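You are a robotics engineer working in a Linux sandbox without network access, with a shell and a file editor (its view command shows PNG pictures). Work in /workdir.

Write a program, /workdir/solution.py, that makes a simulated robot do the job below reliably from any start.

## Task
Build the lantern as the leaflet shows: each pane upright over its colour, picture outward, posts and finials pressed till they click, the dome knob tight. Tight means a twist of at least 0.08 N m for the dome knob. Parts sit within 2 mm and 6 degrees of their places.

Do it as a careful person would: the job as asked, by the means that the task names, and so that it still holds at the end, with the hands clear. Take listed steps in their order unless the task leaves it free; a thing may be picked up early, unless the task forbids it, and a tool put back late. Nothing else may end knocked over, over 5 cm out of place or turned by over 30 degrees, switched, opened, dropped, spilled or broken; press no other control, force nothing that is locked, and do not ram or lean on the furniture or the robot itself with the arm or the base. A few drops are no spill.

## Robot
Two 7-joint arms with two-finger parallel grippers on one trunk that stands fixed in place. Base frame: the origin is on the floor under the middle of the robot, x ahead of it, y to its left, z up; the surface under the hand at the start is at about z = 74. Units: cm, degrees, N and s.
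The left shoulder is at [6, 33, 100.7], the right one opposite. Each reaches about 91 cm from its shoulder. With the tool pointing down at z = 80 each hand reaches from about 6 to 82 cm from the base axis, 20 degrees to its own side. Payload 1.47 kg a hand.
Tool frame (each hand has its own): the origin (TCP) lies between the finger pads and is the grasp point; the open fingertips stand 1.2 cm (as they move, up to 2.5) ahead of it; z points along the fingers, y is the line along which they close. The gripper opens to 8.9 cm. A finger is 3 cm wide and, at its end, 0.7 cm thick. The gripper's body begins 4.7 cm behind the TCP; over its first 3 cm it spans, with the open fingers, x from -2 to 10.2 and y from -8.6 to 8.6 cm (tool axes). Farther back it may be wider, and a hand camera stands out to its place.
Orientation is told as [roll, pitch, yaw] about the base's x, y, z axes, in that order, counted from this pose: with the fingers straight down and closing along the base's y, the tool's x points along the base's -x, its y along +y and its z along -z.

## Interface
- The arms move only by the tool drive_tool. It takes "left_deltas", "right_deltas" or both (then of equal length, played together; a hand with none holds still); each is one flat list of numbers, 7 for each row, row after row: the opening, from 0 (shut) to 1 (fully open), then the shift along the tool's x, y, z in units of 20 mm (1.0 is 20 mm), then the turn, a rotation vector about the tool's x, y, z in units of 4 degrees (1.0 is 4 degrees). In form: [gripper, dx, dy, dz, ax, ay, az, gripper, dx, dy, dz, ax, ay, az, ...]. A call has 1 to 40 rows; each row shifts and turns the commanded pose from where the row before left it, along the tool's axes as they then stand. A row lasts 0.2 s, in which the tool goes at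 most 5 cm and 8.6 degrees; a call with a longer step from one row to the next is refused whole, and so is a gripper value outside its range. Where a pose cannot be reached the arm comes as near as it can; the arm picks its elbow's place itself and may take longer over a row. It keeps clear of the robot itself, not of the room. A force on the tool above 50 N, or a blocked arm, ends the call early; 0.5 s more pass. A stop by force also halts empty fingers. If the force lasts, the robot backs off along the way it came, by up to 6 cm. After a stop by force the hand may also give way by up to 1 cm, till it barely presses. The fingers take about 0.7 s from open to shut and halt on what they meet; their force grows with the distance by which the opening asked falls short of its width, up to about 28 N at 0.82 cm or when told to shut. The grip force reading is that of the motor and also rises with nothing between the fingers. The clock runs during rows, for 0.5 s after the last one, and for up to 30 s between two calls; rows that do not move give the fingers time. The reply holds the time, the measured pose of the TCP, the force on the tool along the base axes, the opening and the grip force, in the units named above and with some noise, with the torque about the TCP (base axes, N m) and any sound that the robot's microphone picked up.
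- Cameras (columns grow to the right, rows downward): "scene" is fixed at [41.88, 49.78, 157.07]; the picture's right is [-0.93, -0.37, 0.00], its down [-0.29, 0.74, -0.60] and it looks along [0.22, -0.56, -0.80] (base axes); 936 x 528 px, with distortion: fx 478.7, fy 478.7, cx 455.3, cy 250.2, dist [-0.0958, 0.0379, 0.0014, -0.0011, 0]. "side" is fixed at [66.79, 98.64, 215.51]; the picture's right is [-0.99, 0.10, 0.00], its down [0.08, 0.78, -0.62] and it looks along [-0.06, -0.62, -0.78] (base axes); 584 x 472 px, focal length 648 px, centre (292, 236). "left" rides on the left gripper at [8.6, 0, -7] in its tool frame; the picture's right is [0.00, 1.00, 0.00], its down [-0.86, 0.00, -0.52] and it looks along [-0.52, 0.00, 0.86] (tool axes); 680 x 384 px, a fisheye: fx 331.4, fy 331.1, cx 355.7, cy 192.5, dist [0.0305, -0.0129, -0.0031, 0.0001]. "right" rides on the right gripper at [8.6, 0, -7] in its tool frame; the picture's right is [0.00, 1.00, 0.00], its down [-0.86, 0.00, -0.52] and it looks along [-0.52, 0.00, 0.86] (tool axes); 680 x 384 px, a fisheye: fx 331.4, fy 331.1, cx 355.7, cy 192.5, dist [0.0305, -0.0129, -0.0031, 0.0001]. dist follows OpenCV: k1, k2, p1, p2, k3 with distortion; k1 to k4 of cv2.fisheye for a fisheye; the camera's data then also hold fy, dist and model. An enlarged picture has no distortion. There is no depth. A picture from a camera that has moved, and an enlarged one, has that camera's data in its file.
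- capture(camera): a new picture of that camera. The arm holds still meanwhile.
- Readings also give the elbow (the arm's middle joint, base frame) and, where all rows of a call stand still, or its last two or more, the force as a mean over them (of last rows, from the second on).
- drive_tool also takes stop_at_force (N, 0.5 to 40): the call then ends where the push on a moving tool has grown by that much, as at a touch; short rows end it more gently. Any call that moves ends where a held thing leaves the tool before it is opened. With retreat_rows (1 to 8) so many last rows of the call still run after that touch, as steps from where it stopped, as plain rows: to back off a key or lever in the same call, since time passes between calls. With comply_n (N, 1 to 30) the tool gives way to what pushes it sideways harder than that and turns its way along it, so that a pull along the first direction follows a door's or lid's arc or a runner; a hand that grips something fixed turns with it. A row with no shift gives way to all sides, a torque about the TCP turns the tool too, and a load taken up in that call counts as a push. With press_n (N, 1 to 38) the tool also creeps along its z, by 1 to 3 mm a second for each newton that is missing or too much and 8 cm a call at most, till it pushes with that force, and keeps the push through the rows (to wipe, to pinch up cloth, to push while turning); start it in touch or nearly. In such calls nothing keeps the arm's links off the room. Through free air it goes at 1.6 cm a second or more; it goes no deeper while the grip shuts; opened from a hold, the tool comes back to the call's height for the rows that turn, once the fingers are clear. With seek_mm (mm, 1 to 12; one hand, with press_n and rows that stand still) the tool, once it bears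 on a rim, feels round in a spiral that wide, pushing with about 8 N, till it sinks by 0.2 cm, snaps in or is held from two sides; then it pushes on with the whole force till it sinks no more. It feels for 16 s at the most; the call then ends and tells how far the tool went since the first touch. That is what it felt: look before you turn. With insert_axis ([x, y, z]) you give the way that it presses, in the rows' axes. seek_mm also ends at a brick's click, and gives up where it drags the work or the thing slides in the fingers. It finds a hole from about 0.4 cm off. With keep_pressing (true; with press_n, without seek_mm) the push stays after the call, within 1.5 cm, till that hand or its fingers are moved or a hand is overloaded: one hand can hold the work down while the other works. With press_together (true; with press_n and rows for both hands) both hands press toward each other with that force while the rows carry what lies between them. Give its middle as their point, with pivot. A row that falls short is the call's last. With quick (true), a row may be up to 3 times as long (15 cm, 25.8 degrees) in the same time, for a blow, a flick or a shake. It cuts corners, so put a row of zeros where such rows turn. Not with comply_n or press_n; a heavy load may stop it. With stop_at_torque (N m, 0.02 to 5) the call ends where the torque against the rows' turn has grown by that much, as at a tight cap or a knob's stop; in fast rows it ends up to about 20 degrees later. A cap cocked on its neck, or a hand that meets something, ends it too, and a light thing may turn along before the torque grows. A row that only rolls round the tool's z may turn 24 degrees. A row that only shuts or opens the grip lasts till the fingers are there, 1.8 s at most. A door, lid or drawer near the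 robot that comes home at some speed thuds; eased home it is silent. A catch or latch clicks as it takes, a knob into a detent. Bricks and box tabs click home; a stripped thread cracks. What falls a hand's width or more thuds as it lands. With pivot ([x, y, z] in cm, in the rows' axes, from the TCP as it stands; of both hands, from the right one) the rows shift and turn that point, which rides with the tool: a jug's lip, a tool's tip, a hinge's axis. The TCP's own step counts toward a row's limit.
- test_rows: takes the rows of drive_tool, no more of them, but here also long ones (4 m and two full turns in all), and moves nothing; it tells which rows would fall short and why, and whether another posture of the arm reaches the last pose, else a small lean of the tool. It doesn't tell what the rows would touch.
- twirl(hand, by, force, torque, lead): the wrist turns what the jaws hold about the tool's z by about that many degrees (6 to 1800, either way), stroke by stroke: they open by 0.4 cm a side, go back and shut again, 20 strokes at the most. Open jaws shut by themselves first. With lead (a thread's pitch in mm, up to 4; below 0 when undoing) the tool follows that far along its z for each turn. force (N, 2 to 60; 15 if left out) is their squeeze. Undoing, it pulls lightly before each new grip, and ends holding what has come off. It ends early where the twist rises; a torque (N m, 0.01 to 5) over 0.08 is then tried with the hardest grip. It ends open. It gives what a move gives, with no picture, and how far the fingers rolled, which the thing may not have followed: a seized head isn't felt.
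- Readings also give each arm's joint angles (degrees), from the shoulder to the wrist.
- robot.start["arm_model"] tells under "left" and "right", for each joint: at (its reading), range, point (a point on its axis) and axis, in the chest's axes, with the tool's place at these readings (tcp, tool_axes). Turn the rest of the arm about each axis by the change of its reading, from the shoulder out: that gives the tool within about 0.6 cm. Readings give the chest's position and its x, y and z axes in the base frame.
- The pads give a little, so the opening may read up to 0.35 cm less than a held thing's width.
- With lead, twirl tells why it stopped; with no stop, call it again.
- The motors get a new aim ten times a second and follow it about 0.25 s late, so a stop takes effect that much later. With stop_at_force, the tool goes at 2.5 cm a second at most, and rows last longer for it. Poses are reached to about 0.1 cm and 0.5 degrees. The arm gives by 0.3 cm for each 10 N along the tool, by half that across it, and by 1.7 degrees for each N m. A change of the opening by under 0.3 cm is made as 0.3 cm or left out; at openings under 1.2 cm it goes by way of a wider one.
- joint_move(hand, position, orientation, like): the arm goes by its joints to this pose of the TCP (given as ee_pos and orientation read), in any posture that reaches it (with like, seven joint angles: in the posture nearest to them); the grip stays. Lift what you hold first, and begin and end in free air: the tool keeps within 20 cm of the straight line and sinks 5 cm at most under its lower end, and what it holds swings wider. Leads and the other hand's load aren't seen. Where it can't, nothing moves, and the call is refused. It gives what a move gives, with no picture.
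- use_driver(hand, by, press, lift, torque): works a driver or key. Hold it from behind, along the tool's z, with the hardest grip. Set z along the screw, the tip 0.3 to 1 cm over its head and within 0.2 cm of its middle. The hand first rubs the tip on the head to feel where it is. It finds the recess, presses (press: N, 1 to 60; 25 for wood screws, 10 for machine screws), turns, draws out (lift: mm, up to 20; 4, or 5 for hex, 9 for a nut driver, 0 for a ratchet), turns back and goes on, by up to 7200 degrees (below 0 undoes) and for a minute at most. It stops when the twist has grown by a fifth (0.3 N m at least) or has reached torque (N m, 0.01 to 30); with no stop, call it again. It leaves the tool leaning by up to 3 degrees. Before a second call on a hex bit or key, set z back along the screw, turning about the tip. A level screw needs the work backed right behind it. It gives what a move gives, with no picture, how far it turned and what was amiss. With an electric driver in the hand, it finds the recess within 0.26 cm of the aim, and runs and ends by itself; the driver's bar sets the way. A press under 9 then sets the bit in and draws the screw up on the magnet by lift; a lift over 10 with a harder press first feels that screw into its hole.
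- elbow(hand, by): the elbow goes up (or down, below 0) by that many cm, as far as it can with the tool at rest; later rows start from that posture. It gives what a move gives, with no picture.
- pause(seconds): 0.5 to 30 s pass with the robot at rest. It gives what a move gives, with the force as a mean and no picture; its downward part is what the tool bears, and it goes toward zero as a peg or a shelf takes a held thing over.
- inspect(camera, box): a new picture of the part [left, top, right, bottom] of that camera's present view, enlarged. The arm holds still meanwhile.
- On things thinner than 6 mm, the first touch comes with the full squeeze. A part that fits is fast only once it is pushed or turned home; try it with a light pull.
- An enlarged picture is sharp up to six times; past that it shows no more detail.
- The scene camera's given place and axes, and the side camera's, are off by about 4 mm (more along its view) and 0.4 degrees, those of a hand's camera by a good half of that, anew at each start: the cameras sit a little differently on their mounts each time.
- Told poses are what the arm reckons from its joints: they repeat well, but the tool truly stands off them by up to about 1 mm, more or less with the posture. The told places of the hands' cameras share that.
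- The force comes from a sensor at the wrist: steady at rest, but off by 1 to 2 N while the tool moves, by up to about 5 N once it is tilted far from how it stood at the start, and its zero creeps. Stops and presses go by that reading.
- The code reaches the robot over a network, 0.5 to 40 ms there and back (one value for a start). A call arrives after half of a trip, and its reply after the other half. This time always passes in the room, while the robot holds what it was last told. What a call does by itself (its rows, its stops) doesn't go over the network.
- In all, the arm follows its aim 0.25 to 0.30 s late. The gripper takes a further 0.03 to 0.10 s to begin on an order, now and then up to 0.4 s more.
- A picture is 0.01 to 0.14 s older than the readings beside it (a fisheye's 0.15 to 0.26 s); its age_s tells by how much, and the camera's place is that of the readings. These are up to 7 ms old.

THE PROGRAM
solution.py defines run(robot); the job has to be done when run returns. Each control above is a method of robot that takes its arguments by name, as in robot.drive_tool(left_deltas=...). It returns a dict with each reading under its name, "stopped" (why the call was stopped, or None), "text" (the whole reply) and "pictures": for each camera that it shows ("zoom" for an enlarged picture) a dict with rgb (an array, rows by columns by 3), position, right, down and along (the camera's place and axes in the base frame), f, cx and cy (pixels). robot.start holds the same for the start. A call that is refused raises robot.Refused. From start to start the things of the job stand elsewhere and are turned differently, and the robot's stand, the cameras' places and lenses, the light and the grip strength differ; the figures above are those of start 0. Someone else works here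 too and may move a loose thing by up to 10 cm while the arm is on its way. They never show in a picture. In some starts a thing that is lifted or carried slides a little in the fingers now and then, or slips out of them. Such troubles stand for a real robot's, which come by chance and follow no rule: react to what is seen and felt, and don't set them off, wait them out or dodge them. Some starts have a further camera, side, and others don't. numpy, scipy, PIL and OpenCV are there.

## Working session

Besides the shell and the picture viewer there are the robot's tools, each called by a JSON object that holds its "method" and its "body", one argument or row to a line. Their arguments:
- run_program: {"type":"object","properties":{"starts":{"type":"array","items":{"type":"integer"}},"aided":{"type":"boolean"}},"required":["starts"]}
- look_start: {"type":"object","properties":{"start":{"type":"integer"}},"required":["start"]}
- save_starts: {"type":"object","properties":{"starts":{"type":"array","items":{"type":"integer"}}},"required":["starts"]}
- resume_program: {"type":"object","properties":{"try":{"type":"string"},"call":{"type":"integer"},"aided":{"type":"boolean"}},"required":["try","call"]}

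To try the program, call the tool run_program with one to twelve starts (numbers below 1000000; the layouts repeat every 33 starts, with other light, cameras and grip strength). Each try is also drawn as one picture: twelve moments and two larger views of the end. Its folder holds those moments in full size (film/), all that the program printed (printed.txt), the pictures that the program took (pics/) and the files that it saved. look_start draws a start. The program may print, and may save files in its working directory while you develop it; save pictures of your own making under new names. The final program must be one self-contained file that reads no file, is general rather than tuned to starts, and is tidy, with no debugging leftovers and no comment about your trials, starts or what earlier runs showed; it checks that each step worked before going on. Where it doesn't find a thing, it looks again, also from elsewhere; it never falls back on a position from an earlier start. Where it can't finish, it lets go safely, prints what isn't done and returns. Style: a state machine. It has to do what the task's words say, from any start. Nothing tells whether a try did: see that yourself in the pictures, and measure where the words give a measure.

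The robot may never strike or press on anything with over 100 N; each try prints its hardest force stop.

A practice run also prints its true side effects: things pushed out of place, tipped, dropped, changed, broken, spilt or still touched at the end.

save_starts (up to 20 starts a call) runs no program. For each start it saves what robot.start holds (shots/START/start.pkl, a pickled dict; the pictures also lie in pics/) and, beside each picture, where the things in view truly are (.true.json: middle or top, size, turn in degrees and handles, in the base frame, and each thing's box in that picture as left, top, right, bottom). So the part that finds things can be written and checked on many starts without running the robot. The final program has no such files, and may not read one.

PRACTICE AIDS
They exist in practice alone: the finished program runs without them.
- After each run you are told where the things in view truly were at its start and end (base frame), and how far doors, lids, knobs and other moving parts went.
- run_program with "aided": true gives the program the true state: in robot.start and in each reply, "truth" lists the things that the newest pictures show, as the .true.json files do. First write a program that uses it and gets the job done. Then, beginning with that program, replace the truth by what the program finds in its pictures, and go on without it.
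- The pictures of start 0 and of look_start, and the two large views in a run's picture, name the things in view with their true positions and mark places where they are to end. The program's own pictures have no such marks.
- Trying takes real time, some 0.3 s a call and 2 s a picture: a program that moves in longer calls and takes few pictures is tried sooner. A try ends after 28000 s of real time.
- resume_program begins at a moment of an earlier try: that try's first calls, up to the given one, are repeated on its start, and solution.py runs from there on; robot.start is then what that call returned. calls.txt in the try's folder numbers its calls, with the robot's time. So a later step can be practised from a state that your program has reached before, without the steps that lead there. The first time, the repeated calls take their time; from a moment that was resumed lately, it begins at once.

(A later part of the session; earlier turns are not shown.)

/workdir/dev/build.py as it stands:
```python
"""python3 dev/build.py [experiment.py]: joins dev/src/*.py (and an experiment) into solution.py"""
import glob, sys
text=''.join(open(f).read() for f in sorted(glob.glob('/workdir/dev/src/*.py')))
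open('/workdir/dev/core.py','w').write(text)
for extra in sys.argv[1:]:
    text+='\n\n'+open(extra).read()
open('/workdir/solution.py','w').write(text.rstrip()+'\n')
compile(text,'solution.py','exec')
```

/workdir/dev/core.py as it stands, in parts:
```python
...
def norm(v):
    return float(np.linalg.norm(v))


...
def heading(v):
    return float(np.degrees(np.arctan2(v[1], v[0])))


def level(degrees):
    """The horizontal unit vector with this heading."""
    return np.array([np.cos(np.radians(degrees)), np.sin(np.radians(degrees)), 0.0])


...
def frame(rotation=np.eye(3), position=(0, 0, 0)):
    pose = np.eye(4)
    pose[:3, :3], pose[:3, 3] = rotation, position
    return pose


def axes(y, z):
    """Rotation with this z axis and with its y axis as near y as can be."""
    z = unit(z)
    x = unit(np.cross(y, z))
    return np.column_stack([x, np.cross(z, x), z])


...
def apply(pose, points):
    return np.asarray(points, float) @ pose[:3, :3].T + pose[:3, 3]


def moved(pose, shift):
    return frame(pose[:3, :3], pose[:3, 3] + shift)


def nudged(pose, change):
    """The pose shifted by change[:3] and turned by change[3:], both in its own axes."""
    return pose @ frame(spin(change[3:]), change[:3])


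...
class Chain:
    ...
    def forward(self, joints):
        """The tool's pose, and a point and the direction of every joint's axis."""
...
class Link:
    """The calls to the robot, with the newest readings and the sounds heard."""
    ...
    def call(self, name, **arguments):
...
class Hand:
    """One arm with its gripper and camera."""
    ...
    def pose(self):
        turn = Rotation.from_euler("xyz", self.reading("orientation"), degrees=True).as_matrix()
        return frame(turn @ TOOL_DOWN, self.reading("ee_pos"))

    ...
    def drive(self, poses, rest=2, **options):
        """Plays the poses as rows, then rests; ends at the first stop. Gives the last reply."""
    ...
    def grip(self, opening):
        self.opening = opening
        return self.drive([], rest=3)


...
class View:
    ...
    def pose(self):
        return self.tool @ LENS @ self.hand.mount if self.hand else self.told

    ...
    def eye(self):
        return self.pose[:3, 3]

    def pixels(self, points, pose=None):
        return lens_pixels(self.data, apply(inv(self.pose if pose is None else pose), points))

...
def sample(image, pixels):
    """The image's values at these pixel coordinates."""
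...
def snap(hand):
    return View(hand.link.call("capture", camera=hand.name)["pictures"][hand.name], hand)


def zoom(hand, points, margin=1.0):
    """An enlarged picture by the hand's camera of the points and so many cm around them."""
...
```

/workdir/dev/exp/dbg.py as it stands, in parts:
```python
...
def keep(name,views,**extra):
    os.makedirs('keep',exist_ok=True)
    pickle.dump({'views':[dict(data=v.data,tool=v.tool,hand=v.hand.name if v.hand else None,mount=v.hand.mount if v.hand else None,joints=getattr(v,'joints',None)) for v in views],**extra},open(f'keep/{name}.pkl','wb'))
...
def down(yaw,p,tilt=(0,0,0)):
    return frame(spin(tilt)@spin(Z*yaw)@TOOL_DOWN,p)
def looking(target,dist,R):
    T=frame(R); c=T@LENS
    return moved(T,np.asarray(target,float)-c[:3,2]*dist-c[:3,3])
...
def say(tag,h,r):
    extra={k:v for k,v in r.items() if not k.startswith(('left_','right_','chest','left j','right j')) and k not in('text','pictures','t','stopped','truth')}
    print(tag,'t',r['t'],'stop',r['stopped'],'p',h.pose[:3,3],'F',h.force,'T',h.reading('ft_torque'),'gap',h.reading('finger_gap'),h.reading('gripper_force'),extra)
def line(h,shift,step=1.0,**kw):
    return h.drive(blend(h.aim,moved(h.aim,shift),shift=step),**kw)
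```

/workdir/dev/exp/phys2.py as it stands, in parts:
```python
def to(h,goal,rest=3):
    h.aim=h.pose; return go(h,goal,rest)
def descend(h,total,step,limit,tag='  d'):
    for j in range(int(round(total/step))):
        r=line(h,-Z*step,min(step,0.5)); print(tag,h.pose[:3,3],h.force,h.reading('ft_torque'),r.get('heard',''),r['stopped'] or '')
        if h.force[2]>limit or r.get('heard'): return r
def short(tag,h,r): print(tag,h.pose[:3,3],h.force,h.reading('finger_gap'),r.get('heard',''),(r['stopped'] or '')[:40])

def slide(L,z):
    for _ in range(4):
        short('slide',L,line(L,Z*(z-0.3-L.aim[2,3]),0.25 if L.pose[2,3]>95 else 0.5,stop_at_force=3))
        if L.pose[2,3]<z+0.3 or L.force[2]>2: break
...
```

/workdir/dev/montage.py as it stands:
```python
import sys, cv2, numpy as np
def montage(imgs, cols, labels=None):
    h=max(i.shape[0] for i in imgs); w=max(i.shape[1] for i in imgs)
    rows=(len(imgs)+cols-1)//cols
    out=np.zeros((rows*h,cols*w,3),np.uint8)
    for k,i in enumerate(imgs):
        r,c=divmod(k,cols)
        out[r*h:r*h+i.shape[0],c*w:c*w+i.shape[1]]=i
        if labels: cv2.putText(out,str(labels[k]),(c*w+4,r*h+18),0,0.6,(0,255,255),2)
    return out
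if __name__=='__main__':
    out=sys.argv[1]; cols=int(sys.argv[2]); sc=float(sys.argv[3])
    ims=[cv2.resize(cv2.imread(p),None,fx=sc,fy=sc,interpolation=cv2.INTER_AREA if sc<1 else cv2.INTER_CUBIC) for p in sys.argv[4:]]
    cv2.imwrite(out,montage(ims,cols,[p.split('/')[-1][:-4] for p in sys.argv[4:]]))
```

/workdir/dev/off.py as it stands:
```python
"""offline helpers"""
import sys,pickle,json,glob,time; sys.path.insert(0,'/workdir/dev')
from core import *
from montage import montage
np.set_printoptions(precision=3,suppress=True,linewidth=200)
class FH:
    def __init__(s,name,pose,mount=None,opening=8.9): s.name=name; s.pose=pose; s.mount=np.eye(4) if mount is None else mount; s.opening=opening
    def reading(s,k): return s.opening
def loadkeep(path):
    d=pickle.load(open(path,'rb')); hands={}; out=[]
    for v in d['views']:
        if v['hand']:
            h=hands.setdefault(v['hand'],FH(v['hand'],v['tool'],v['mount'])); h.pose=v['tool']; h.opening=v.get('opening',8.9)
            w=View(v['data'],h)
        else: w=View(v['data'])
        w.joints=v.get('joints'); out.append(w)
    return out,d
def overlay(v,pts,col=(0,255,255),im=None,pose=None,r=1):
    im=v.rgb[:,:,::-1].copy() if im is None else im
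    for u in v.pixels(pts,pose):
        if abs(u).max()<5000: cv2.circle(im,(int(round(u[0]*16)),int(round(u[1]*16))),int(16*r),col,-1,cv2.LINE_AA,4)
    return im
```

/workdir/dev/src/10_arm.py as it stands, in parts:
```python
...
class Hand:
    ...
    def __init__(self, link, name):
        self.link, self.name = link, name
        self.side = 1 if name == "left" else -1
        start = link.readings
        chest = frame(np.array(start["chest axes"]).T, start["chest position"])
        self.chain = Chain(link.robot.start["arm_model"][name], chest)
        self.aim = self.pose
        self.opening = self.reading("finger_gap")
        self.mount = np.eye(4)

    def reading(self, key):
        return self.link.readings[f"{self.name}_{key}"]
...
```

```bash
cd /workdir; tail -1 runs/013_start2/calls.txt; python3 - <<'EOF'
s=open('dev/exp/phys2.py').read()
h=s[:s.index('def slide(')]
open('dev/exp/dbg.py','a').write(h)
open('dev/exp/phys3.py','w').write('''
def blob(v,c,z):
    a=np.arange(-3,3,0.02); G=np.stack([*np.meshgrid(c[0]+a,c[1]+a,indexing='ij'),np.full((len(a),len(a)),z)],-1)
    im=sample(v.rgb,v.pixels(G)).astype(float); r,g,b=np.moveaxis(im,-1,0)
    m=((r>g)&(g>1.5*b)&(r>50)).astype(np.uint8)
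    m=cv2.morphologyEx(m,cv2.MORPH_CLOSE,np.ones((15,15),np.uint8))
    n,lab,st,cen=cv2.connectedComponentsWithStats(m)
    k=1+np.argmin([norm(cen[i]-len(a)/2)+1000*(st[i,4]<2000) for i in range(1,n)])
    P=G[lab==k]; m0=P.mean(0); e=np.linalg.svd(P-m0,full_matrices=False)[2][0]
    if (((P-m0)@e)**3).mean()<0: e=-e
    return m0,e,((P-m0)@e).min(),((P-m0)@e).max()
def run(robot):
    link=Link(robot); L,R=Hand(link,'left'),Hand(link,'right')
    R.mount=nudged(np.eye(4),np.array((0.105,-0.089,0.15,-0.037,-0.07,0.101)))
    views=[]
    for c,r,hb,spot in (((39.2,-19.2),0.9,1.35,(52,-24)),((43.4,-18.4),1.4,1.85,(47,-27)),((37.6,-3.1),0.9,1.35,(54,-31))):
        c=np.array([*c,74.8+r])
        R.opening=2*r+1.4
        g=looking(c,24,down(180,(0,0,0),(0,-31,0))[:3,:3])
        to(R,frame(R.pose[:3,:3],[*R.pose[:2,3],95])); to(R,frame(g[:3,:3],[*g[:2,3],95])); to(R,g,4); v=zoom(R,c,3); views.append(v)
        m,e,lo,hi=blob(v,c,c[2]); print('blob',m,heading(e),lo,hi)
        bulge=m+e*(lo+hb)
        Rg=axes(np.cross(-Z,e),-Z); contact=np.array([-0.6,0,2.5-(r-0.12)])
        g=frame(Rg,bulge-Rg@contact)
        to(R,frame(g[:3,:3],[*g[:2,3],95])); to(R,moved(g,Z*2)); to(R,g); short('grip',R,R.grip(0)); line(R,Z*8,2)
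        R.drive([],rest=3); views.append(snap(R)); views.append(zoom(R,apply(R.pose,contact),3))
        d=level(75); lean=69; z=np.sin(np.radians(lean))*d-np.cos(np.radians(lean))*Z
        Rs=axes(np.cross(z,Z),z); t=np.radians(90-lean)
        s=frame(Rs,np.array([*spot,74.8+hb*np.cos(t)+0.92*r*np.sin(t)])-Rs@contact)
        to(R,moved(s,Z*8)); print(R.joints,R.chain.forward(R.joints)[1][3:]); to(R,moved(s,Z*0.6))
        short('down',R,line(R,-Z*1.0,0.1,stop_at_force=2))
        R.grip(2*r+1.0); views.append(zoom(R,apply(R.pose,contact),3)); line(R,Z*10,2)
        print([(t['name'],t['centre'],t['tilt']) for t in link.call('capture',camera='right')['truth'] if 'fin' in t['name'] or 'knob' in t['name']])
        to(R,down(180,(45,-28,95)))
    keep('stand',views)
''')
EOF
python3 dev/build.py dev/exp/dbg.py dev/exp/phys3.py
```

```text
160 320.4 s drive_tool
```

{"method": "resume_program", "body": {
  "try": "013_start2",
  "call": 160,
  "aided": true
}}

```text
start 2: the program crashed; ended at 327 s after 3 calls; force stops 0; side effects: none; picture: runs/014_start2/film.png
truly, at the start (base frame, cm): battery tea light middle [65.9, 3.5, 76.6], turned -121.0 degrees; blue pane middle [58.8, 12.3, 80.3], turned -90.0 degrees; green pane middle [42.8, 12.3, 80.3], turned -90.0 degrees; yellow pane middle [58.8, 22.7, 80.3], turned -90.0 degrees; red pane middle [42.8, 22.7, 80.3], turned -90.0 degrees; lantern roof middle [52.0, -30.2, 77.6], turned -90.0 degrees; grooved post middle [64.0, -17.7, 80.8], turned -90.0 degrees; grooved post middle [64.0, -22.9, 80.8], turned -90.0 degrees; grooved post middle [64.0, -28.1, 80.8], turned -90.0 degrees; grooved post middle [64.0, -33.3, 80.8], turned -90.0 degrees; corner finial middle [63.7,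 -1.2, 75.7], turned 61.0 degrees; corner finial middle [37.6, -3.1, 75.7], turned 49.0 degrees; corner finial middle [37.0, -37.0, 75.7], turned -28.0 degrees; corner finial middle [39.2, -19.2, 75.7], turned 85.0 degrees; dome knob middle [43.4, -18.4, 76.2], turned -74.0 degrees; front pane rack middle [43.0, 17.5, 75.9], turned -90.0 degrees
truly, at the end (base frame, cm): battery tea light middle [53.9, -4.0, 77.6], turned -121.0 degrees; blue pane middle [58.6, -4.0, 81.7], turned 90.0 degrees; green pane middle [54.0, 0.7, 81.7], turned -180.0 degrees; yellow pane middle [53.9, -8.7, 81.7], turned 0.0 degrees; red pane middle [49.2, -4.0, 81.7], turned -90.0 degrees; lantern roof middle [53.9, -3.9, 88.8], turned -90.0 degrees; grooved post middle [58.6, 0.7, 81.3], turned -90.0 degrees; grooved post middle [58.6, -8.7, 81.3], turned -90.0 degrees; grooved post middle [49.2, 0.7, 81.3], turned -90.0 degrees; grooved post middle [49.2, -8.7, 81.3], turned -89.0 degrees; corner finial middle [63.7, -1.2, 75.7], turned 61.0 degrees; corner finial middle [37.6, -3.1, 75.7], turned 49.0 degrees; corner finial middle [37.0, -37.0, 75.7], turned -28.0 degrees; corner finial middle [39.2, -19.2, 75.7], turned 85.0 degrees; dome knob middle [43.4, -18.4, 76.2], turned -74.0 degrees; green project board middle [51.5, -4.0, 74.4], turned -90.0 degrees
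Traceback (most recent call last):
  File "solution.py", line 399, in run
    to(R,frame(R.pose[:3,:3],[*R.pose[:2,3],95])); to(R,frame(g[:3,:3],[*g[:2,3],95])); to(R,g,4); v=zoom(R,c,3); views.append(v)
                                                                                                     ~~~~^^^^^^^
  File "solution.py", line 335, in zoom
    camera = hand.link.robot.start["pictures"][hand.name]
             ~~~~~~~~~~~~~~~~~~~~~~~~~~~~~~~~~^^^^^^^^^^^
KeyError: 'right'
```

```bash
cd /workdir; python3 - <<'EOF'
s=open('dev/src/20_view.py').read()
s=s.replace('''camera = hand.link.robot.start["pictures"][hand.name]''','''camera = hand.camera''')
open('dev/src/20_view.py','w').write(s)
s=open('dev/src/10_arm.py').read()
s=s.replace('''        self.mount = np.eye(4)
''','''        self.mount = np.eye(4)
        self.camera = link.call("capture", camera=name)["pictures"][name]
''')
open('dev/src/10_arm.py','w').write(s)
EOF
python3 dev/build.py dev/exp/dbg.py dev/exp/phys3.py
```

```text
(no output)
```

{"method": "resume_program", "body": {
  "try": "013_start2",
  "call": 160,
  "aided": true
}}

```text
start 2: the program ran to its end; ended at 427 s after 62 calls; force stops 0; side effects: none; picture: runs/015_start2/film.png
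truly, at the start (base frame, cm): battery tea light middle [65.9, 3.5, 76.6], turned -121.0 degrees; blue pane middle [58.8, 12.3, 80.3], turned -90.0 degrees; green pane middle [42.8, 12.3, 80.3], turned -90.0 degrees; yellow pane middle [58.8, 22.7, 80.3], turned -90.0 degrees; red pane middle [42.8, 22.7, 80.3], turned -90.0 degrees; lantern roof middle [52.0, -30.2, 77.6], turned -90.0 degrees; grooved post middle [64.0, -17.7, 80.8], turned -90.0 degrees; grooved post middle [64.0, -22.9, 80.8], turned -90.0 degrees; grooved post middle [64.0, -28.1, 80.8], turned -90.0 degrees; grooved post middle [64.0, -33.3, 80.8], turned -90.0 degrees; corner finial middle [63.7, -1.2, 75.7], turned 61.0 degrees; corner finial middle [37.6, -3.1, 75.7], turned 49.0 degrees; corner finial middle [37.0, -37.0, 75.7], turned -28.0 degrees; corner finial middle [39.2, -19.2, 75.7], turned 85.0 degrees; dome knob middle [43.4, -18.4, 76.2], turned -74.0 degrees; front pane rack middle [43.0, 17.5, 75.9], turned -90.0 degrees
truly, at the end (base frame, cm): green pane middle [54.0, 0.7, 81.7], turned -180.0 degrees; yellow pane middle [53.9, -8.7, 81.7], turned 0.0 degrees; red pane middle [49.2, -4.0, 81.7], turned -90.0 degrees; lantern roof middle [53.9, -3.9, 88.8], turned -90.0 degrees; grooved post middle [58.6, 0.7, 81.3], turned -90.0 degrees; grooved post middle [58.6, -8.7, 81.3], turned -90.0 degrees; grooved post middle [49.2, 0.7, 81.3], turned -90.0 degrees; grooved post middle [49.2, -8.7, 81.3], turned -89.0 degrees; corner finial middle [63.7, -1.2, 75.7], turned 61.0 degrees; corner finial middle [53.9, -31.5, 76.2], turned -91.0 degrees; corner finial middle [37.0, -37.0, 75.7], turned -28.0 degrees; corner finial middle [51.8, -24.5, 76.2], turned -89.0 degrees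; dome knob middle [46.9, -27.7, 76.7], turned -122.0 degrees; post rack middle [64.0, -25.5, 75.5], turned -90.0 degrees; lantern base middle [53.9, -4.0, 75.8], turned -90.0 degrees; green project board middle [51.5, -4.0, 74.4], turned -90.0 degrees
blob [ 39.576 -19.258  75.7  ] 175.4406747359649 -1.147337342390403 1.741037155916621
grip [ 38.83 -19.22  77.38] [-0.23 -0.43  0.12] 1.71  
[  17.3   23.8  -36.9  131.2   85.2   84.9 -151.5] [[ 21.884 -31.348 125.816]
 [ 42.51  -44.331 100.539]
 [ 42.51  -44.331 100.539]
 [ 47.847 -38.85   90.886]]
down [ 51.65 -25.34  77.42] [ 0.7  0.3 -0.6] 1.71  stopped in row 9 (right hand): the force
[('corner finial', [63.7, -1.2, 75.7], 90), ('corner finial', [37.6, -3.1, 75.7], 90), ('corner finial', [37.0, -37.0, 75.7], 90), ('corner finial', [51.8, -24.5, 76.2], 0), ('dome knob', [43.4, -18.4, 76.2], 90)]
blob [ 43.892 -18.37   76.2  ] -174.3384053134121 -1.728574481574767 2.2956641863912193
grip [ 43.19 -18.45  77.39] [-0.1   0.   -0.03] 2.76  
[  92.9  -31.  -114.1  140.9   54.5   52.4 -141.6] [[ 11.626 -49.666 124.712]
 [ 36.717 -46.877 100.308]
 [ 36.717 -46.877 100.308]
 [ 43.079 -41.417  91.284]]
down [ 46.81 -27.84  77.75] [ 0.7  0.3 -0.4] 2.76  stopped in row 11 (right hand): the forc
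[('corner finial', [63.7, -1.2, 75.7], 90), ('corner finial', [37.6, -3.1, 75.7], 90), ('corner finial', [37.0, -37.0, 75.7], 90), ('corner finial', [51.8, -24.5, 76.2], 0), ('dome knob', [46.9, -27.7, 76.7], 0)]
blob [37.871 -3.327 75.7  ] 139.69574577934864 -1.1404255057977244 1.731211564889075
grip [37.22 -2.77 77.38] [ 0.01 -0.49 -0.31] 1.71  
[ 124.1  -29.2 -147.   123.1   59.6   66.2 -142.1] [[ 18.52  -46.42  124.131]
 [ 43.535 -51.385  99.996]
 [ 43.535 -51.385  99.996]
 [ 49.839 -45.925  90.932]]
down [ 53.7  -32.33  77.5 ] [ 0.7  0.2 -0.5] 1.71  stopped in row 9 (right hand): the force
[('corner finial', [63.7, -1.2, 75.7], 90), ('corner finial', [53.9, -31.5, 76.2], 0), ('corner finial', [37.0, -37.0, 75.7], 90), ('corner finial', [51.8, -24.5, 76.2], 0), ('dome knob', [46.9, -27.7, 76.7], 0)]
```

```bash
cd /workdir; tail -1 runs/015_start2/calls.txt; python3 - <<'EOF'
import sys; sys.path.insert(0,'dev')
from off import *
vs,d=loadkeep('runs/015_start2/keep/stand.pkl')
ims=[cv2.resize(v.rgb[:,:,::-1],None,fx=400/v.rgb.shape[1],fy=400/v.rgb.shape[1],interpolation=cv2.INTER_AREA) for v in vs[:8]]
cv2.imwrite('view/a.png',montage(ims,4,None))
print([(v.rgb.shape,v.data['f']) for v in vs[:4]])
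EOF
```

```text
222 426.6 s drive_tool
[((680, 680, 3), 2536.7), ((384, 680, 3), 331.4), ((680, 680, 3), 1274.7), ((680, 680, 3), 1274.7)]
```

View /workdir/view/a.png

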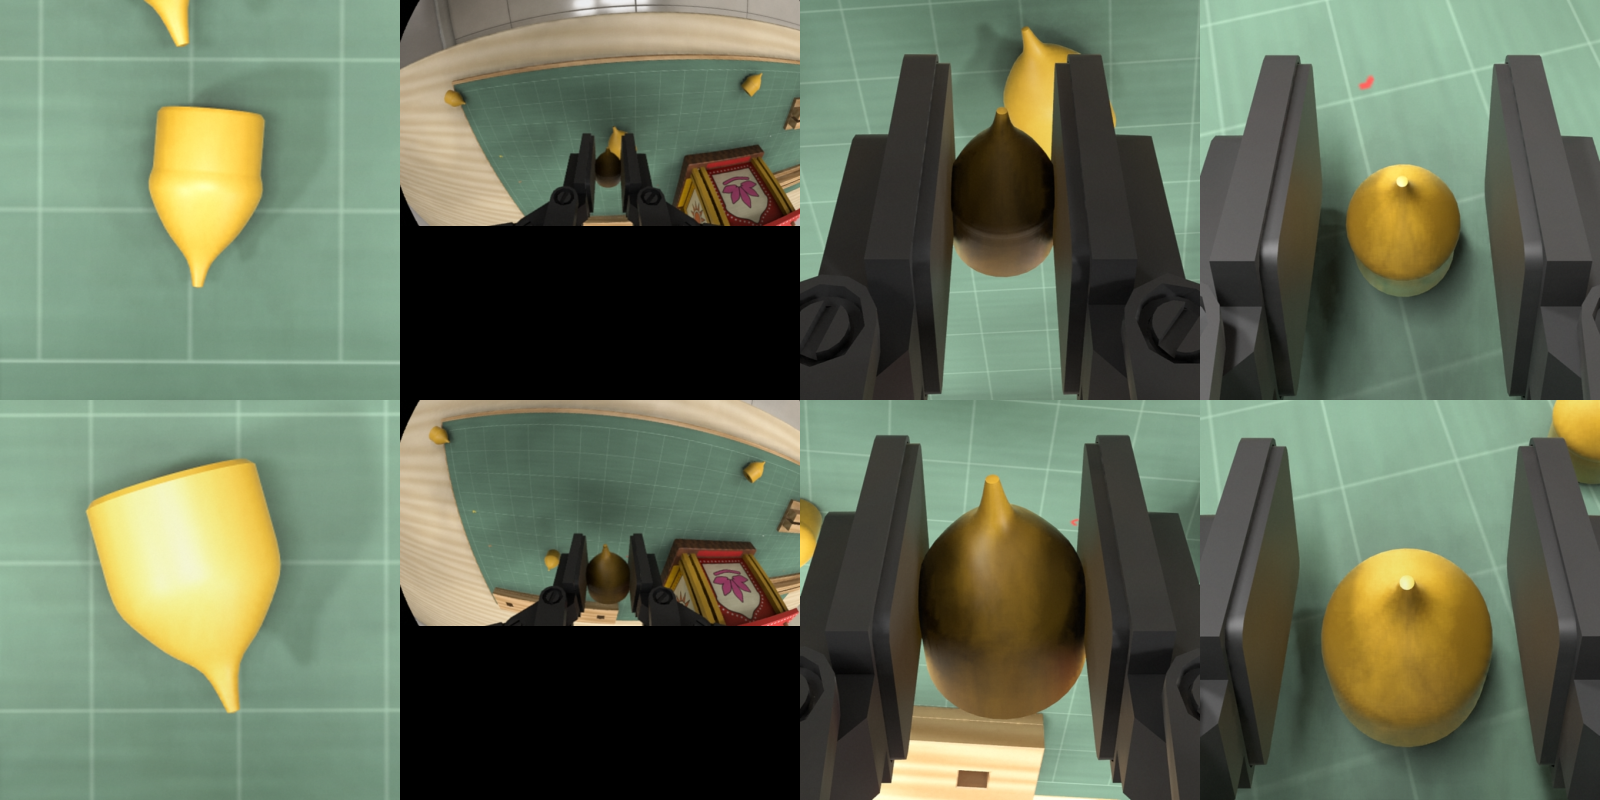

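```bash
cd /workdir; cat > dev/exp/phys4.py <<'EOF'
def run(robot):
    link=Link(robot); L,R=Hand(link,'left'),Hand(link,'right')
    R.mount=nudged(np.eye(4),np.array((0.105,-0.089,0.15,-0.037,-0.07,0.101)))
    views=[]; b=np.array([53.93,-3.96,0])
    for c,s,off in (((51.8,-24.5),(-4.7,-4.7),(0,0)),((53.9,-31.5),(4.7,-4.7),(0.15,0))):
        R.opening=3.2
        g=down(180,(*c,77.6)); to(R,moved(g,Z*17)); to(R,moved(g,Z*4),4); views.append(zoom(R,[*c,76],3)); to(R,g); short('grip',R,R.grip(0)); line(R,Z*17,2)
        p=b+[s[0]+off[0],s[1]+off[1],90.2]
        to(R,down(180,p+Z*3),4); views.append(zoom(R,apply(R.pose,[0,0,3]),4)); to(R,down(180,p+Z*1.1))
        descend(R,3.4,0.2,32)
        R.grip(3.2); line(R,Z*5,2)
    R.opening=4.2
    g=down(180,(46.9,-27.7,77.9)); to(R,moved(g,Z*18)); to(R,moved(g,Z*4),4); views.append(zoom(R,[46.9,-27.7,76.5],3)); to(R,g); short('grip',R,R.grip(0)); line(R,Z*19,2)
    p=b+[0,0,93.7]
    to(R,down(180,p+Z*3),4); views.append(zoom(R,apply(R.pose,[0,0,3]),4)); to(R,down(180,p+Z*1.3))
    descend(R,1.6,0.2,4)
    keep('top',views)
EOF
python3 dev/build.py dev/exp/dbg.py dev/exp/phys4.py
```

```text
(no output)
```

{"method": "resume_program", "body": {
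  "try": "015_start2",
  "call": 222,
  "aided": true
}}

```text
start 2: the program ran to its end; ended at 517 s after 69 calls; force stops 0; side effects: ln knob is still touched; ln knob does not stay where it was left; picture: runs/016_start2/film.png
truly, at the start (base frame, cm): battery tea light middle [65.9, 3.5, 76.6], turned -121.0 degrees; blue pane middle [58.8, 12.3, 80.3], turned -90.0 degrees; green pane middle [42.8, 12.3, 80.3], turned -90.0 degrees; yellow pane middle [58.8, 22.7, 80.3], turned -90.0 degrees; red pane middle [42.8, 22.7, 80.3], turned -90.0 degrees; lantern roof middle [52.0, -30.2, 77.6], turned -90.0 degrees; grooved post middle [64.0, -17.7, 80.8], turned -90.0 degrees; grooved post middle [64.0, -22.9, 80.8], turned -90.0 degrees; grooved post middle [64.0, -28.1, 80.8], turned -90.0 degrees; grooved post middle [64.0, -33.3, 80.8], turned -90.0 degrees; corner finial middle [63.7, -1.2, 75.7], turned 61.0 degrees; corner finial middle [37.6, -3.1, 75.7], turned 49.0 degrees; corner finial middle [37.0, -37.0, 75.7], turned -28.0 degrees; corner finial middle [39.2, -19.2, 75.7], turned 85.0 degrees; dome knob middle [43.4, -18.4, 76.2], turned -74.0 degrees; front pane rack middle [43.0, 17.5, 75.9], turned -90.0 degrees
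truly, at the end (base frame, cm): blue pane middle [58.8, -4.0, 81.7], turned 92.0 degrees; green pane middle [54.0, 0.6, 81.7], turned -178.0 degrees; yellow pane middle [54.2, -8.8, 81.7], turned 2.0 degrees; red pane middle [49.4, -4.2, 81.7], turned -88.0 degrees; lantern roof middle [54.1, -4.1, 88.8], turned -88.0 degrees; grooved post middle [58.7, 0.8, 81.3], turned -88.0 degrees; grooved post middle [58.9, -8.6, 81.3], turned -88.0 degrees; grooved post middle [49.3, 0.5, 81.3], turned -89.0 degrees; grooved post middle [49.6, -8.9, 81.3], turned -88.0 degrees; corner finial middle [63.7, -1.2, 75.7], turned 61.0 degrees; corner finial middle [59.0, -8.6, 89.0], turned -100.0 degrees; corner finial middle [37.0, -37.0, 75.7], turned -28.0 degrees; corner finial middle [49.6, -9.0, 89.0], turned -86.0 degrees; dome knob middle [54.0, -3.9, 93.5], turned -122.0 degrees; lantern base middle [54.1, -4.1, 75.8], turned -88.0 degrees; green project board middle [51.5, -4.0, 74.4], turned -90.0 degrees
2 ] 1.78  
  d [49.2  -8.68 91.18] [ 0.15 -0.3  -0.5 ] [0.07, 0.04, -0.01]  
  d [49.21 -8.7  90.95] [ 0.11 -0.41 -0.31] [0.07, 0.02, -0.01]  
  d [49.21 -8.67 90.82] [-0.63  0.28  1.68] [0.06, 0.02, -0.01]  
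  d [49.2  -8.69 90.52] [-0.17 -0.21 -0.53] [0.05, -0.01, -0.01]  
  d [49.21 -8.65 90.36] [-0.18 -0.32  0.15] [0.08, -0.04, -0.01]  
  d [49.23 -8.64 90.35] [-1.22 -0.81  3.75] [0.05, 0.01, -0.01]  
  d [49.25 -8.64 90.34] [-3.44 -1.88  8.28] [0.03, 0.04, -0.01]  
  d [49.26 -8.64 90.33] [-4.08 -1.6  11.86] [0.05, 0.1, -0.01]  
  d [49.31 -8.66 90.25] [-4.5  -2.16 14.06] [0.03, 0.06, -0.01]  
  d [49.34 -8.63 90.13] [-3.65 -2.56 14.75] [0.02, 0.06, -0.01]  
  d [49.37 -8.61 90.02] [-4.43 -2.66 16.12] [0.01, 0.11, -0.01]  
  d [49.39 -8.61 90.01] [-6.47 -3.17 21.25] [-0.04, 0.24, 0.01]  
  d [49.4  -8.61 90.01] [-6.5  -2.65 23.37] [-0.03, 0.27, 0.0]  
  d [49.41 -8.61 90.  ] [-8.26 -3.3  27.63] [-0.06, 0.33, 0.01]  
  d [49.45 -8.63 90.02] [-10.06  -4.08  31.88] [-0.08, 0.4, 0.02]  
  d [49.46 -8.62 90.02] [-10.47  -5.42  35.7 ] [-0.12, 0.44, 0.05]  
grip [ 53.83 -31.5   77.63] [ 0.14 -0.38 -0.32] 1.78  
  d [58.78 -8.72 91.07] [ 0.05 -0.23 -0.32] [0.05, 0.01, -0.01]  
  d [58.78 -8.71 90.99] [-0.46 -0.24  1.05] [0.03, 0.0, -0.01]  
  d [58.79 -8.71 90.98] [-1.87 -0.58  5.29] [0.03, 0.04, -0.01]  
  d [58.8  -8.67 90.91] [-1.98 -0.77  7.22] [0.05, 0.04, -0.01]  
  d [58.81 -8.68 90.9 ] [-2.04 -0.14  9.48] [0.06, 0.07, -0.01]  
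  d [58.75 -8.65 90.31] [-1.59  0.04  7.05] [0.08, -0.01, -0.01]  
  d [58.79 -8.65 90.26] [-1.78 -0.56  5.63] [0.0, 0.02, -0.01]  
  d [58.81 -8.67 90.25] [-1.84 -0.06  8.01] [0.04, 0.01, -0.01]  
  d [58.89 -8.65 90.24] [-2.11 -0.46 10.94] [0.0, 0.01, -0.01]  
  d [58.96 -8.65 90.23] [-2.22 -0.97 13.54] [0.03, -0.01, -0.01]  
  d [58.96 -8.66 90.11] [-2.37 -0.3  14.83] [0.01, 0.01, -0.01]  
  d [58.96 -8.65 90.06] [-2.86 -1.1  17.45] [-0.03, 0.08, 0.0]  
  d [59.04 -8.64 90.05] [-3.25 -1.16 19.54] [-0.05, 0.13, 0.01]  
  d [59.07 -8.64 90.05] [-3.71 -1.68 22.54] [-0.08, 0.21, 0.02]  
  d [59.12 -8.64 90.06] [-4.13 -1.95 25.63] [-0.09, 0.29, 0.04]  
  d [59.1  -8.64 90.06] [-4.43 -2.01 28.44] [-0.08, 0.31, 0.06]  
  d [59.16 -8.64 90.06] [-4.89 -2.18 31.54] [-0.13, 0.39, 0.08]  
grip [ 46.85 -27.72  77.96] [-0.11 -0.32 -0.48] 2.83  
  d [53.93 -3.93 94.84] [ 0.04 -0.02 -0.71] [0.02, 0.0, -0.01]  
  d [53.92 -3.92 94.74] [-0.38 -0.01  1.69] [0.02, -0.02, -0.01]  
  d [53.94 -3.92 94.74] [-1.46 -0.43  5.2 ] [-0.02, 0.0, -0.01]
```

```bash
cd /workdir; tail -1 runs/016_start2/calls.txt; cat > dev/exp/phys5.py <<'EOF'
def show(link,*names):
    print([(t['name'],t['centre'],t['yaw'],t['tilt']) for t in link.call('capture',camera='right')['truth'] if any(n in t['name'] for n in names) and t['centre'][2]>85])
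def run(robot):
    link=Link(robot); L,R=Hand(link,'left'),Hand(link,'right')
    R.opening=0; line(R,Z*1.0,1)
    to(R,down(180,(54.13,-4.13,95.1)))
    descend(R,1.6,0.2,4)
    for lead in (1.0,1.0):
        r=link.call('twirl',hand='right',by=360,force=15,torque=0.1,lead=lead); print(r['text']); show(link,'knob','roof')
EOF
python3 dev/build.py dev/exp/dbg.py dev/exp/phys5.py; python3 - <<'EOF'
import sys; sys.path.insert(0,'dev')
from off import *
vs,d=loadkeep('runs/016_start2/keep/top.pkl')
ims=[cv2.resize(v.rgb[:,:,::-1],None,fx=500/v.rgb.shape[1],fy=500/v.rgb.shape[1],interpolation=cv2.INTER_AREA) for v in vs[:6]]
cv2.imwrite('view/a.png',montage(ims,3,None))
EOF
```

```text
291 517.3 s drive_tool
```

View /workdir/view/a.png

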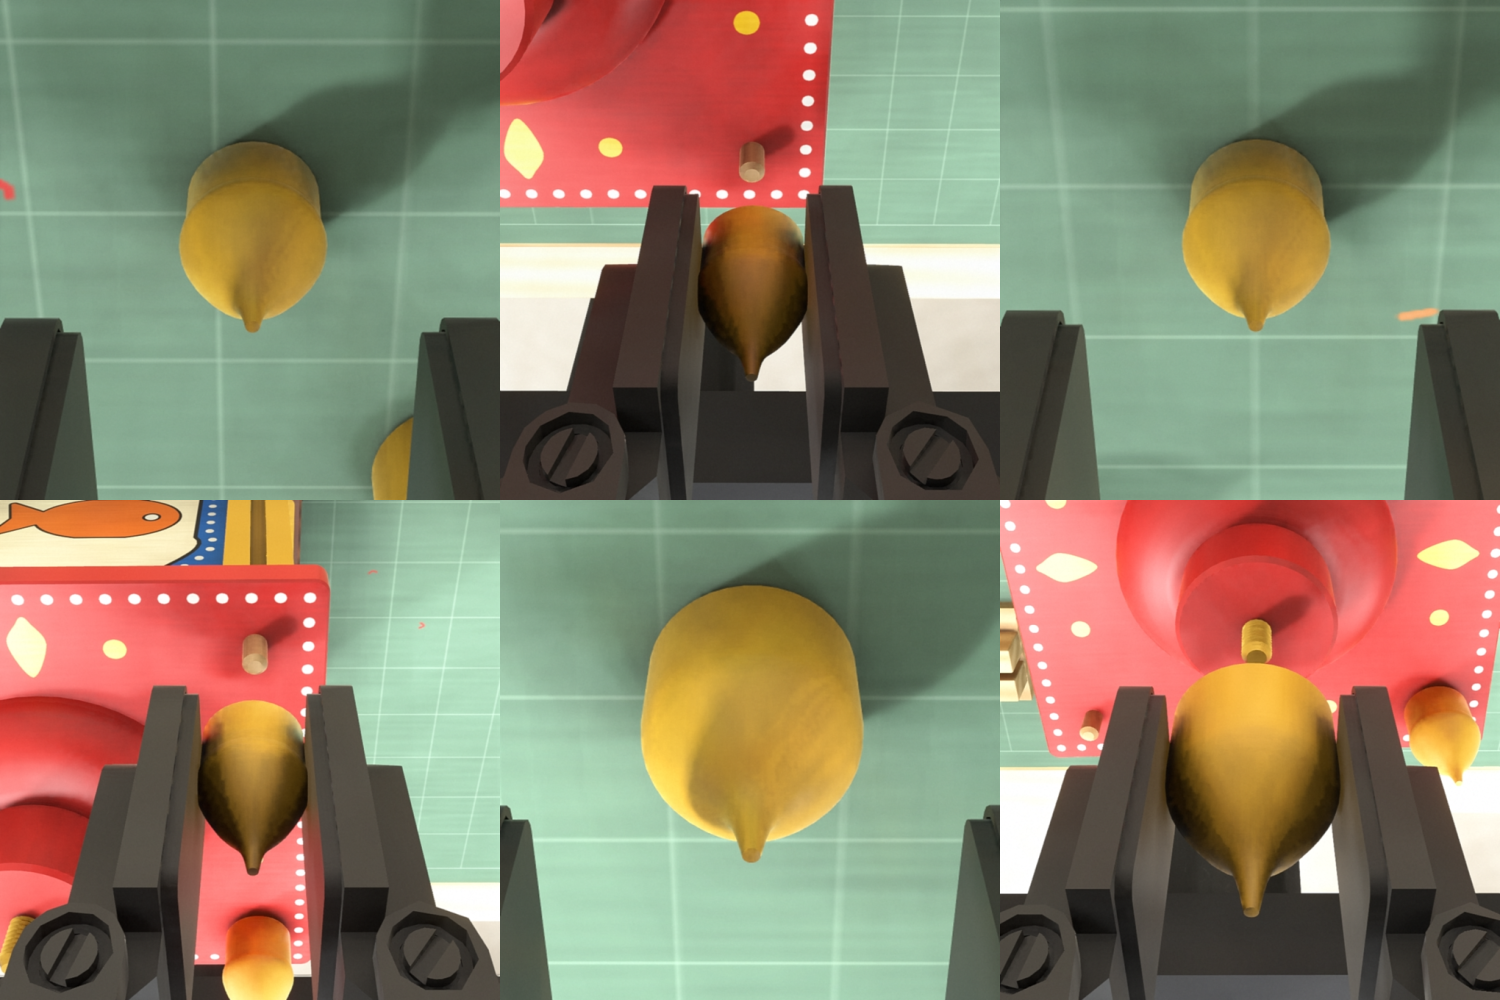

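{"method": "resume_program", "body": {
  "try": "016_start2",
  "call": 291,
  "aided": true
}}

```text
start 2: the program ran to its end; ended at 582 s after 14 calls; force stops 0; side effects: none; picture: runs/017_start2/film.png
truly, at the start (base frame, cm): battery tea light middle [65.9, 3.5, 76.6], turned -121.0 degrees; blue pane middle [58.8, 12.3, 80.3], turned -90.0 degrees; green pane middle [42.8, 12.3, 80.3], turned -90.0 degrees; yellow pane middle [58.8, 22.7, 80.3], turned -90.0 degrees; red pane middle [42.8, 22.7, 80.3], turned -90.0 degrees; lantern roof middle [52.0, -30.2, 77.6], turned -90.0 degrees; grooved post middle [64.0, -17.7, 80.8], turned -90.0 degrees; grooved post middle [64.0, -22.9, 80.8], turned -90.0 degrees; grooved post middle [64.0, -28.1, 80.8], turned -90.0 degrees; grooved post middle [64.0, -33.3, 80.8], turned -90.0 degrees; corner finial middle [63.7, -1.2, 75.7], turned 61.0 degrees; corner finial middle [37.6, -3.1, 75.7], turned 49.0 degrees; corner finial middle [37.0, -37.0, 75.7], turned -28.0 degrees; corner finial middle [39.2, -19.2, 75.7], turned 85.0 degrees; dome knob middle [43.4, -18.4, 76.2], turned -74.0 degrees; front pane rack middle [43.0, 17.5, 75.9], turned -90.0 degrees
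truly, at the end (base frame, cm): blue pane middle [58.8, -4.0, 81.7], turned 92.0 degrees; green pane middle [54.0, 0.6, 81.7], turned -178.0 degrees; yellow pane middle [54.2, -8.8, 81.7], turned 2.0 degrees; red pane middle [49.4, -4.2, 81.7], turned -88.0 degrees; lantern roof middle [54.1, -4.1, 88.8], turned -89.0 degrees; grooved post middle [58.7, 0.8, 81.3], turned -88.0 degrees; grooved post middle [59.0, -8.6, 81.3], turned -88.0 degrees; grooved post middle [49.3, 0.5, 81.3], turned -89.0 degrees; grooved post middle [49.6, -8.9, 81.3], turned -88.0 degrees; corner finial middle [63.7, -1.2, 75.7], turned 61.0 degrees; corner finial middle [58.9, -8.7, 89.0], turned -101.0 degrees; corner finial middle [37.0, -37.0, 75.7], turned -28.0 degrees; corner finial middle [49.5, -8.8, 89.0], turned -88.0 degrees; dome knob middle [54.1, -4.1, 92.9], turned -117.0 degrees; lantern base middle [54.1, -4.1, 75.8], turned -88.0 degrees; green project board middle [51.5, -4.0, 74.4], turned -90.0 degrees
  d [54.11 -4.14 94.98] [-0.18 -0.44 -0.48] [0.07, -0.03, -0.01]  
  d [54.11 -4.17 94.76] [-0.1  -0.13 -0.5 ] [0.01, 0.0, -0.01]  
  d [54.1  -4.15 94.57] [-0.2  -0.13 -0.34] [0.03, -0.02, -0.01]  
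  d [54.11 -4.16 94.36] [-0.01 -0.29 -0.18] [0.11, -0.01, 0.0]  
  d [54.12 -4.16 94.36] [-1.13 -0.81  3.27] [0.06, 0.04, 0.0]  
  d [54.13 -4.16 94.36] [-2.64 -1.44  6.72] [0.01, 0.05, -0.01]  
t: 554.5
left_ee_pos: [44.97, 39.96, 99.96]
left_orientation: [-0.2, -0.1, 89.9]
left_force: [-0.6, 0.1, -0.8]
left_mean force: [-0.76, 0.12, -0.81]
left_ft_torque: [-0.03, -0.08, 0.01]
left_finger_gap: 2.59
left_gripper_force: 0.1
left_joint angles: [53.1, -28.6, -53.6, 126.5, -23.9, 72.7, -79.6]
left_elbow: [2.61, 44.49, 127.91]
right_ee_pos: [54.26, -4.1, 94.22]
right_orientation: [0.3, 0.0, -180.0]
right_force: [0.0, -0.4, -0.4]
right_mean force: [0.05, -0.4, -0.39]
right_ft_torque: [0.06, 0.01, -0.02]
right_finger_gap: 4.23
right_gripper_force: 0.0
right_joint angles: [60.4, 22.3, -34.7, 96.3, 13.5, 65.8, 22.0]
right_elbow: [16.11, -21.3, 126.21]
chest position: [-0.01, 0.0, 100.7]
chest axes: [[1.0, 0.0, 0.0], [0.0, 1.0, 0.0], [0.0, 0.0, 1.0]]
fingers rolled: 360.0
strokes: 4
[('lantern roof', [54.1, -4.1, 88.8], -89.0, 0), ('dome knob', [54.1, -4.1, 93.0], -121.0, 0)]
t: 582.3
left_ee_pos: [44.97, 39.96, 99.96]
left_orientation: [-0.2, -0.1, 89.9]
left_force: [-0.9, 0.3, -0.8]
left_mean force: [-0.82, 0.29, -0.73]
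left_ft_torque: [-0.06, -0.12, 0.01]
left_finger_gap: 2.59
left_gripper_force: 0.1
left_joint angles: [53.0, -28.5, -53.6, 126.5, -23.9, 72.7, -79.6]
left_elbow: [2.61, 44.49, 127.91]
right_ee_pos: [54.21, -4.08, 94.15]
right_orientation: [0.7, -0.4, -175.3]
right_force: [-0.2, -0.3, -0.5]
right_mean force: [-0.17, -0.28, -0.56]
right_ft_torque: [0.04, -0.03, -0.02]
right_finger_gap: 4.23
right_gripper_force: 0.1
right_joint angles: [46.0, 20.1, -17.4, 96.0, 6.0, 65.5, 22.4]
right_elbow: [17.4, -23.49, 126.48]
chest position: [-0.01, 0.0, 100.7]
chest axes: [[1.0, 0.0, 0.0], [0.0, 1.0, 0.0], [0.0, 0.0, 1.0]]
fingers rolled: 360.0
strokes: 4
[('lantern roof', [54.1, -4.1, 88.8], -89.0, 0), ('dome knob', [54.1, -4.1, 92.9], -117.0, 0)]
```

```bash
cd /workdir; tail -1 runs/017_start2/calls.txt; cat > dev/exp/phys5.py <<'EOF'
def show(link,*names):
    print([(t['name'],t['centre'],t['yaw'],t['tilt']) for t in link.call('capture',camera='right')['truth'] if any(n in t['name'] for n in names) and t['centre'][2]>85])
def run(robot):
    link=Link(robot); L,R=Hand(link,'left'),Hand(link,'right')
    for k in range(3):
        r=link.call('twirl',hand='right',by=1080,force=15,torque=0.12,lead=1.0); say('tw',R,r); show(link,'knob','roof')
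        if r['fingers rolled']<1000: break
    R.opening=4.3; R.aim=R.pose; line(R,Z*5,2); R.opening=0
    for p,kw in (((49.5,-8.8),dict(comply_n=2)),((58.9,-8.7),{})):
        p=np.array([*p,90.4+2.43])
        to(R,down(180,p+Z*5)); to(R,down(180,p+Z*0.3))
        for f in (10,15,20,25,30,35):
            r=R.drive([],rest=6,press_n=f,**kw); short(f'press {f}',R,r)
            if r.get('heard'): break
        line(R,Z*6,2); show(link,'fin','roof')
EOF
python3 dev/build.py dev/exp/dbg.py dev/exp/phys5.py
```

```text
305 582.3 s capture
```

{"method": "resume_program", "body": {
  "try": "017_start2",
  "call": 305,
  "aided": true
}}

```text
start 2: the program ran to its end; ended at 715 s after 23 calls; force stops 0; side effects: none; picture: runs/018_start2/film.png
truly, at the start (base frame, cm): battery tea light middle [65.9, 3.5, 76.6], turned -121.0 degrees; blue pane middle [58.8, 12.3, 80.3], turned -90.0 degrees; green pane middle [42.8, 12.3, 80.3], turned -90.0 degrees; yellow pane middle [58.8, 22.7, 80.3], turned -90.0 degrees; red pane middle [42.8, 22.7, 80.3], turned -90.0 degrees; lantern roof middle [52.0, -30.2, 77.6], turned -90.0 degrees; grooved post middle [64.0, -17.7, 80.8], turned -90.0 degrees; grooved post middle [64.0, -22.9, 80.8], turned -90.0 degrees; grooved post middle [64.0, -28.1, 80.8], turned -90.0 degrees; grooved post middle [64.0, -33.3, 80.8], turned -90.0 degrees; corner finial middle [63.7, -1.2, 75.7], turned 61.0 degrees; corner finial middle [37.6, -3.1, 75.7], turned 49.0 degrees; corner finial middle [37.0, -37.0, 75.7], turned -28.0 degrees; corner finial middle [39.2, -19.2, 75.7], turned 85.0 degrees; dome knob middle [43.4, -18.4, 76.2], turned -74.0 degrees; front pane rack middle [43.0, 17.5, 75.9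], turned -90.0 degrees
truly, at the end (base frame, cm): blue pane middle [58.8, -4.0, 81.7], turned 92.0 degrees; green pane middle [54.0, 0.6, 81.7], turned -178.0 degrees; yellow pane middle [54.2, -8.9, 81.7], turned 2.0 degrees; red pane middle [49.4, -4.3, 81.7], turned -88.0 degrees; lantern roof middle [54.1, -4.1, 88.8], turned -87.0 degrees; grooved post middle [58.7, 0.7, 81.3], turned -88.0 degrees; grooved post middle [58.9, -8.7, 81.3], turned -88.0 degrees; grooved post middle [49.3, 0.4, 81.3], turned -89.0 degrees; grooved post middle [49.6, -9.0, 81.3], turned -88.0 degrees; corner finial middle [63.7, -1.2, 75.7], turned 61.0 degrees; corner finial middle [59.0, -8.6, 88.9], turned -99.0 degrees; corner finial middle [37.0, -37.0, 75.7], turned -28.0 degrees; corner finial middle [49.6, -9.0, 88.9], turned -85.0 degrees; dome knob middle [54.1, -4.1, 92.5], turned -113.0 degrees; lantern base middle [54.1, -4.1, 75.8], turned -88.0 degrees; green project board middle [51.5, -4.0, 74.4], turned -90.0 degrees
tw t 644.6 stop None p [54.13 -4.15 94.04] F [ 0.21 -0.3  -0.44] T [0.05, 0.02, -0.02] gap 4.23 0.0 {'fingers rolled': 1040.0, 'strokes': 7}
[('lantern roof', [54.1, -4.1, 88.8], -89.0, 0), ('dome knob', [54.1, -4.1, 92.6], -75.0, 0)]
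tw t 689.3 stop the twist at the wrist rose to the torque asked for p [54.26 -4.09 94.03] F [-0.02 -0.31 -0.38] T [0.03, 0.0, -0.01] gap 4.27 0.0 {'fingers rolled': 408.0, 'strokes': 5}
[('lantern roof', [54.1, -4.1, 88.8], -87.0, 0), ('dome knob', [54.1, -4.1, 92.5], -113.0, 0)]
press 10 [49.7  -8.74 92.8 ] [-0.35 -0.82  7.25] 0.0  
press 15 [49.74 -8.71 92.74] [-1.31 -1.26 13.68] 0.0  
press 20 [49.75 -8.72 92.73] [-2.05 -1.94 18.97] 0.0  
press 25 [49.68 -8.74 92.65] [-2.56 -1.79 23.89] 0.0 snap 
[('lantern roof', [54.1, -4.1, 88.8], -87.0, 0), ('corner finial', [59.0, -8.6, 89.0], -99.0, 0), ('corner finial', [49.6, -9.0, 88.9], -86.0, 0)]
press 10 [59.01 -8.56 92.78] [-0.55 -0.65  7.22] 0.0  
press 15 [59.15 -8.56 92.72] [-1.27 -0.98 13.64] 0.0  
press 20 [59.28 -8.54 92.72] [-1.93 -1.88 18.84] 0.0  
press 25 [59.33 -8.56 92.67] [-1.91 -2.57 23.58] 0.0 snap 
[('lantern roof', [54.1, -4.1, 88.8], -87.0, 0), ('corner finial', [59.0, -8.6, 88.9], -99.0, 0), ('corner finial', [49.6, -9.0, 88.9], -85.0, 0)]
```

```bash
cd /workdir; ls runs/004_start5/pics | grep png | tr '\n' ' '; python3 dev/montage.py view/a.png 5 0.45 runs/004_start5/pics/*zoom*.png
```

```text
000_left.png 000_right.png 000_scene.png 000_side.png 001_zoom.png 002_zoom.png 003_zoom.png 005_zoom.png 006_zoom.png 008_zoom.png 009_zoom.png 010_zoom.png 011_zoom.png 012_zoom.png 013_zoom.png 014_zoom.png 017_zoom.png 018_zoom.png 019_zoom.png 020_zoom.png 021_zoom.png 025_zoom.png 026_zoom.png 027_zoom.png 029_zoom.png 030_zoom.png 031_right.png 
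```

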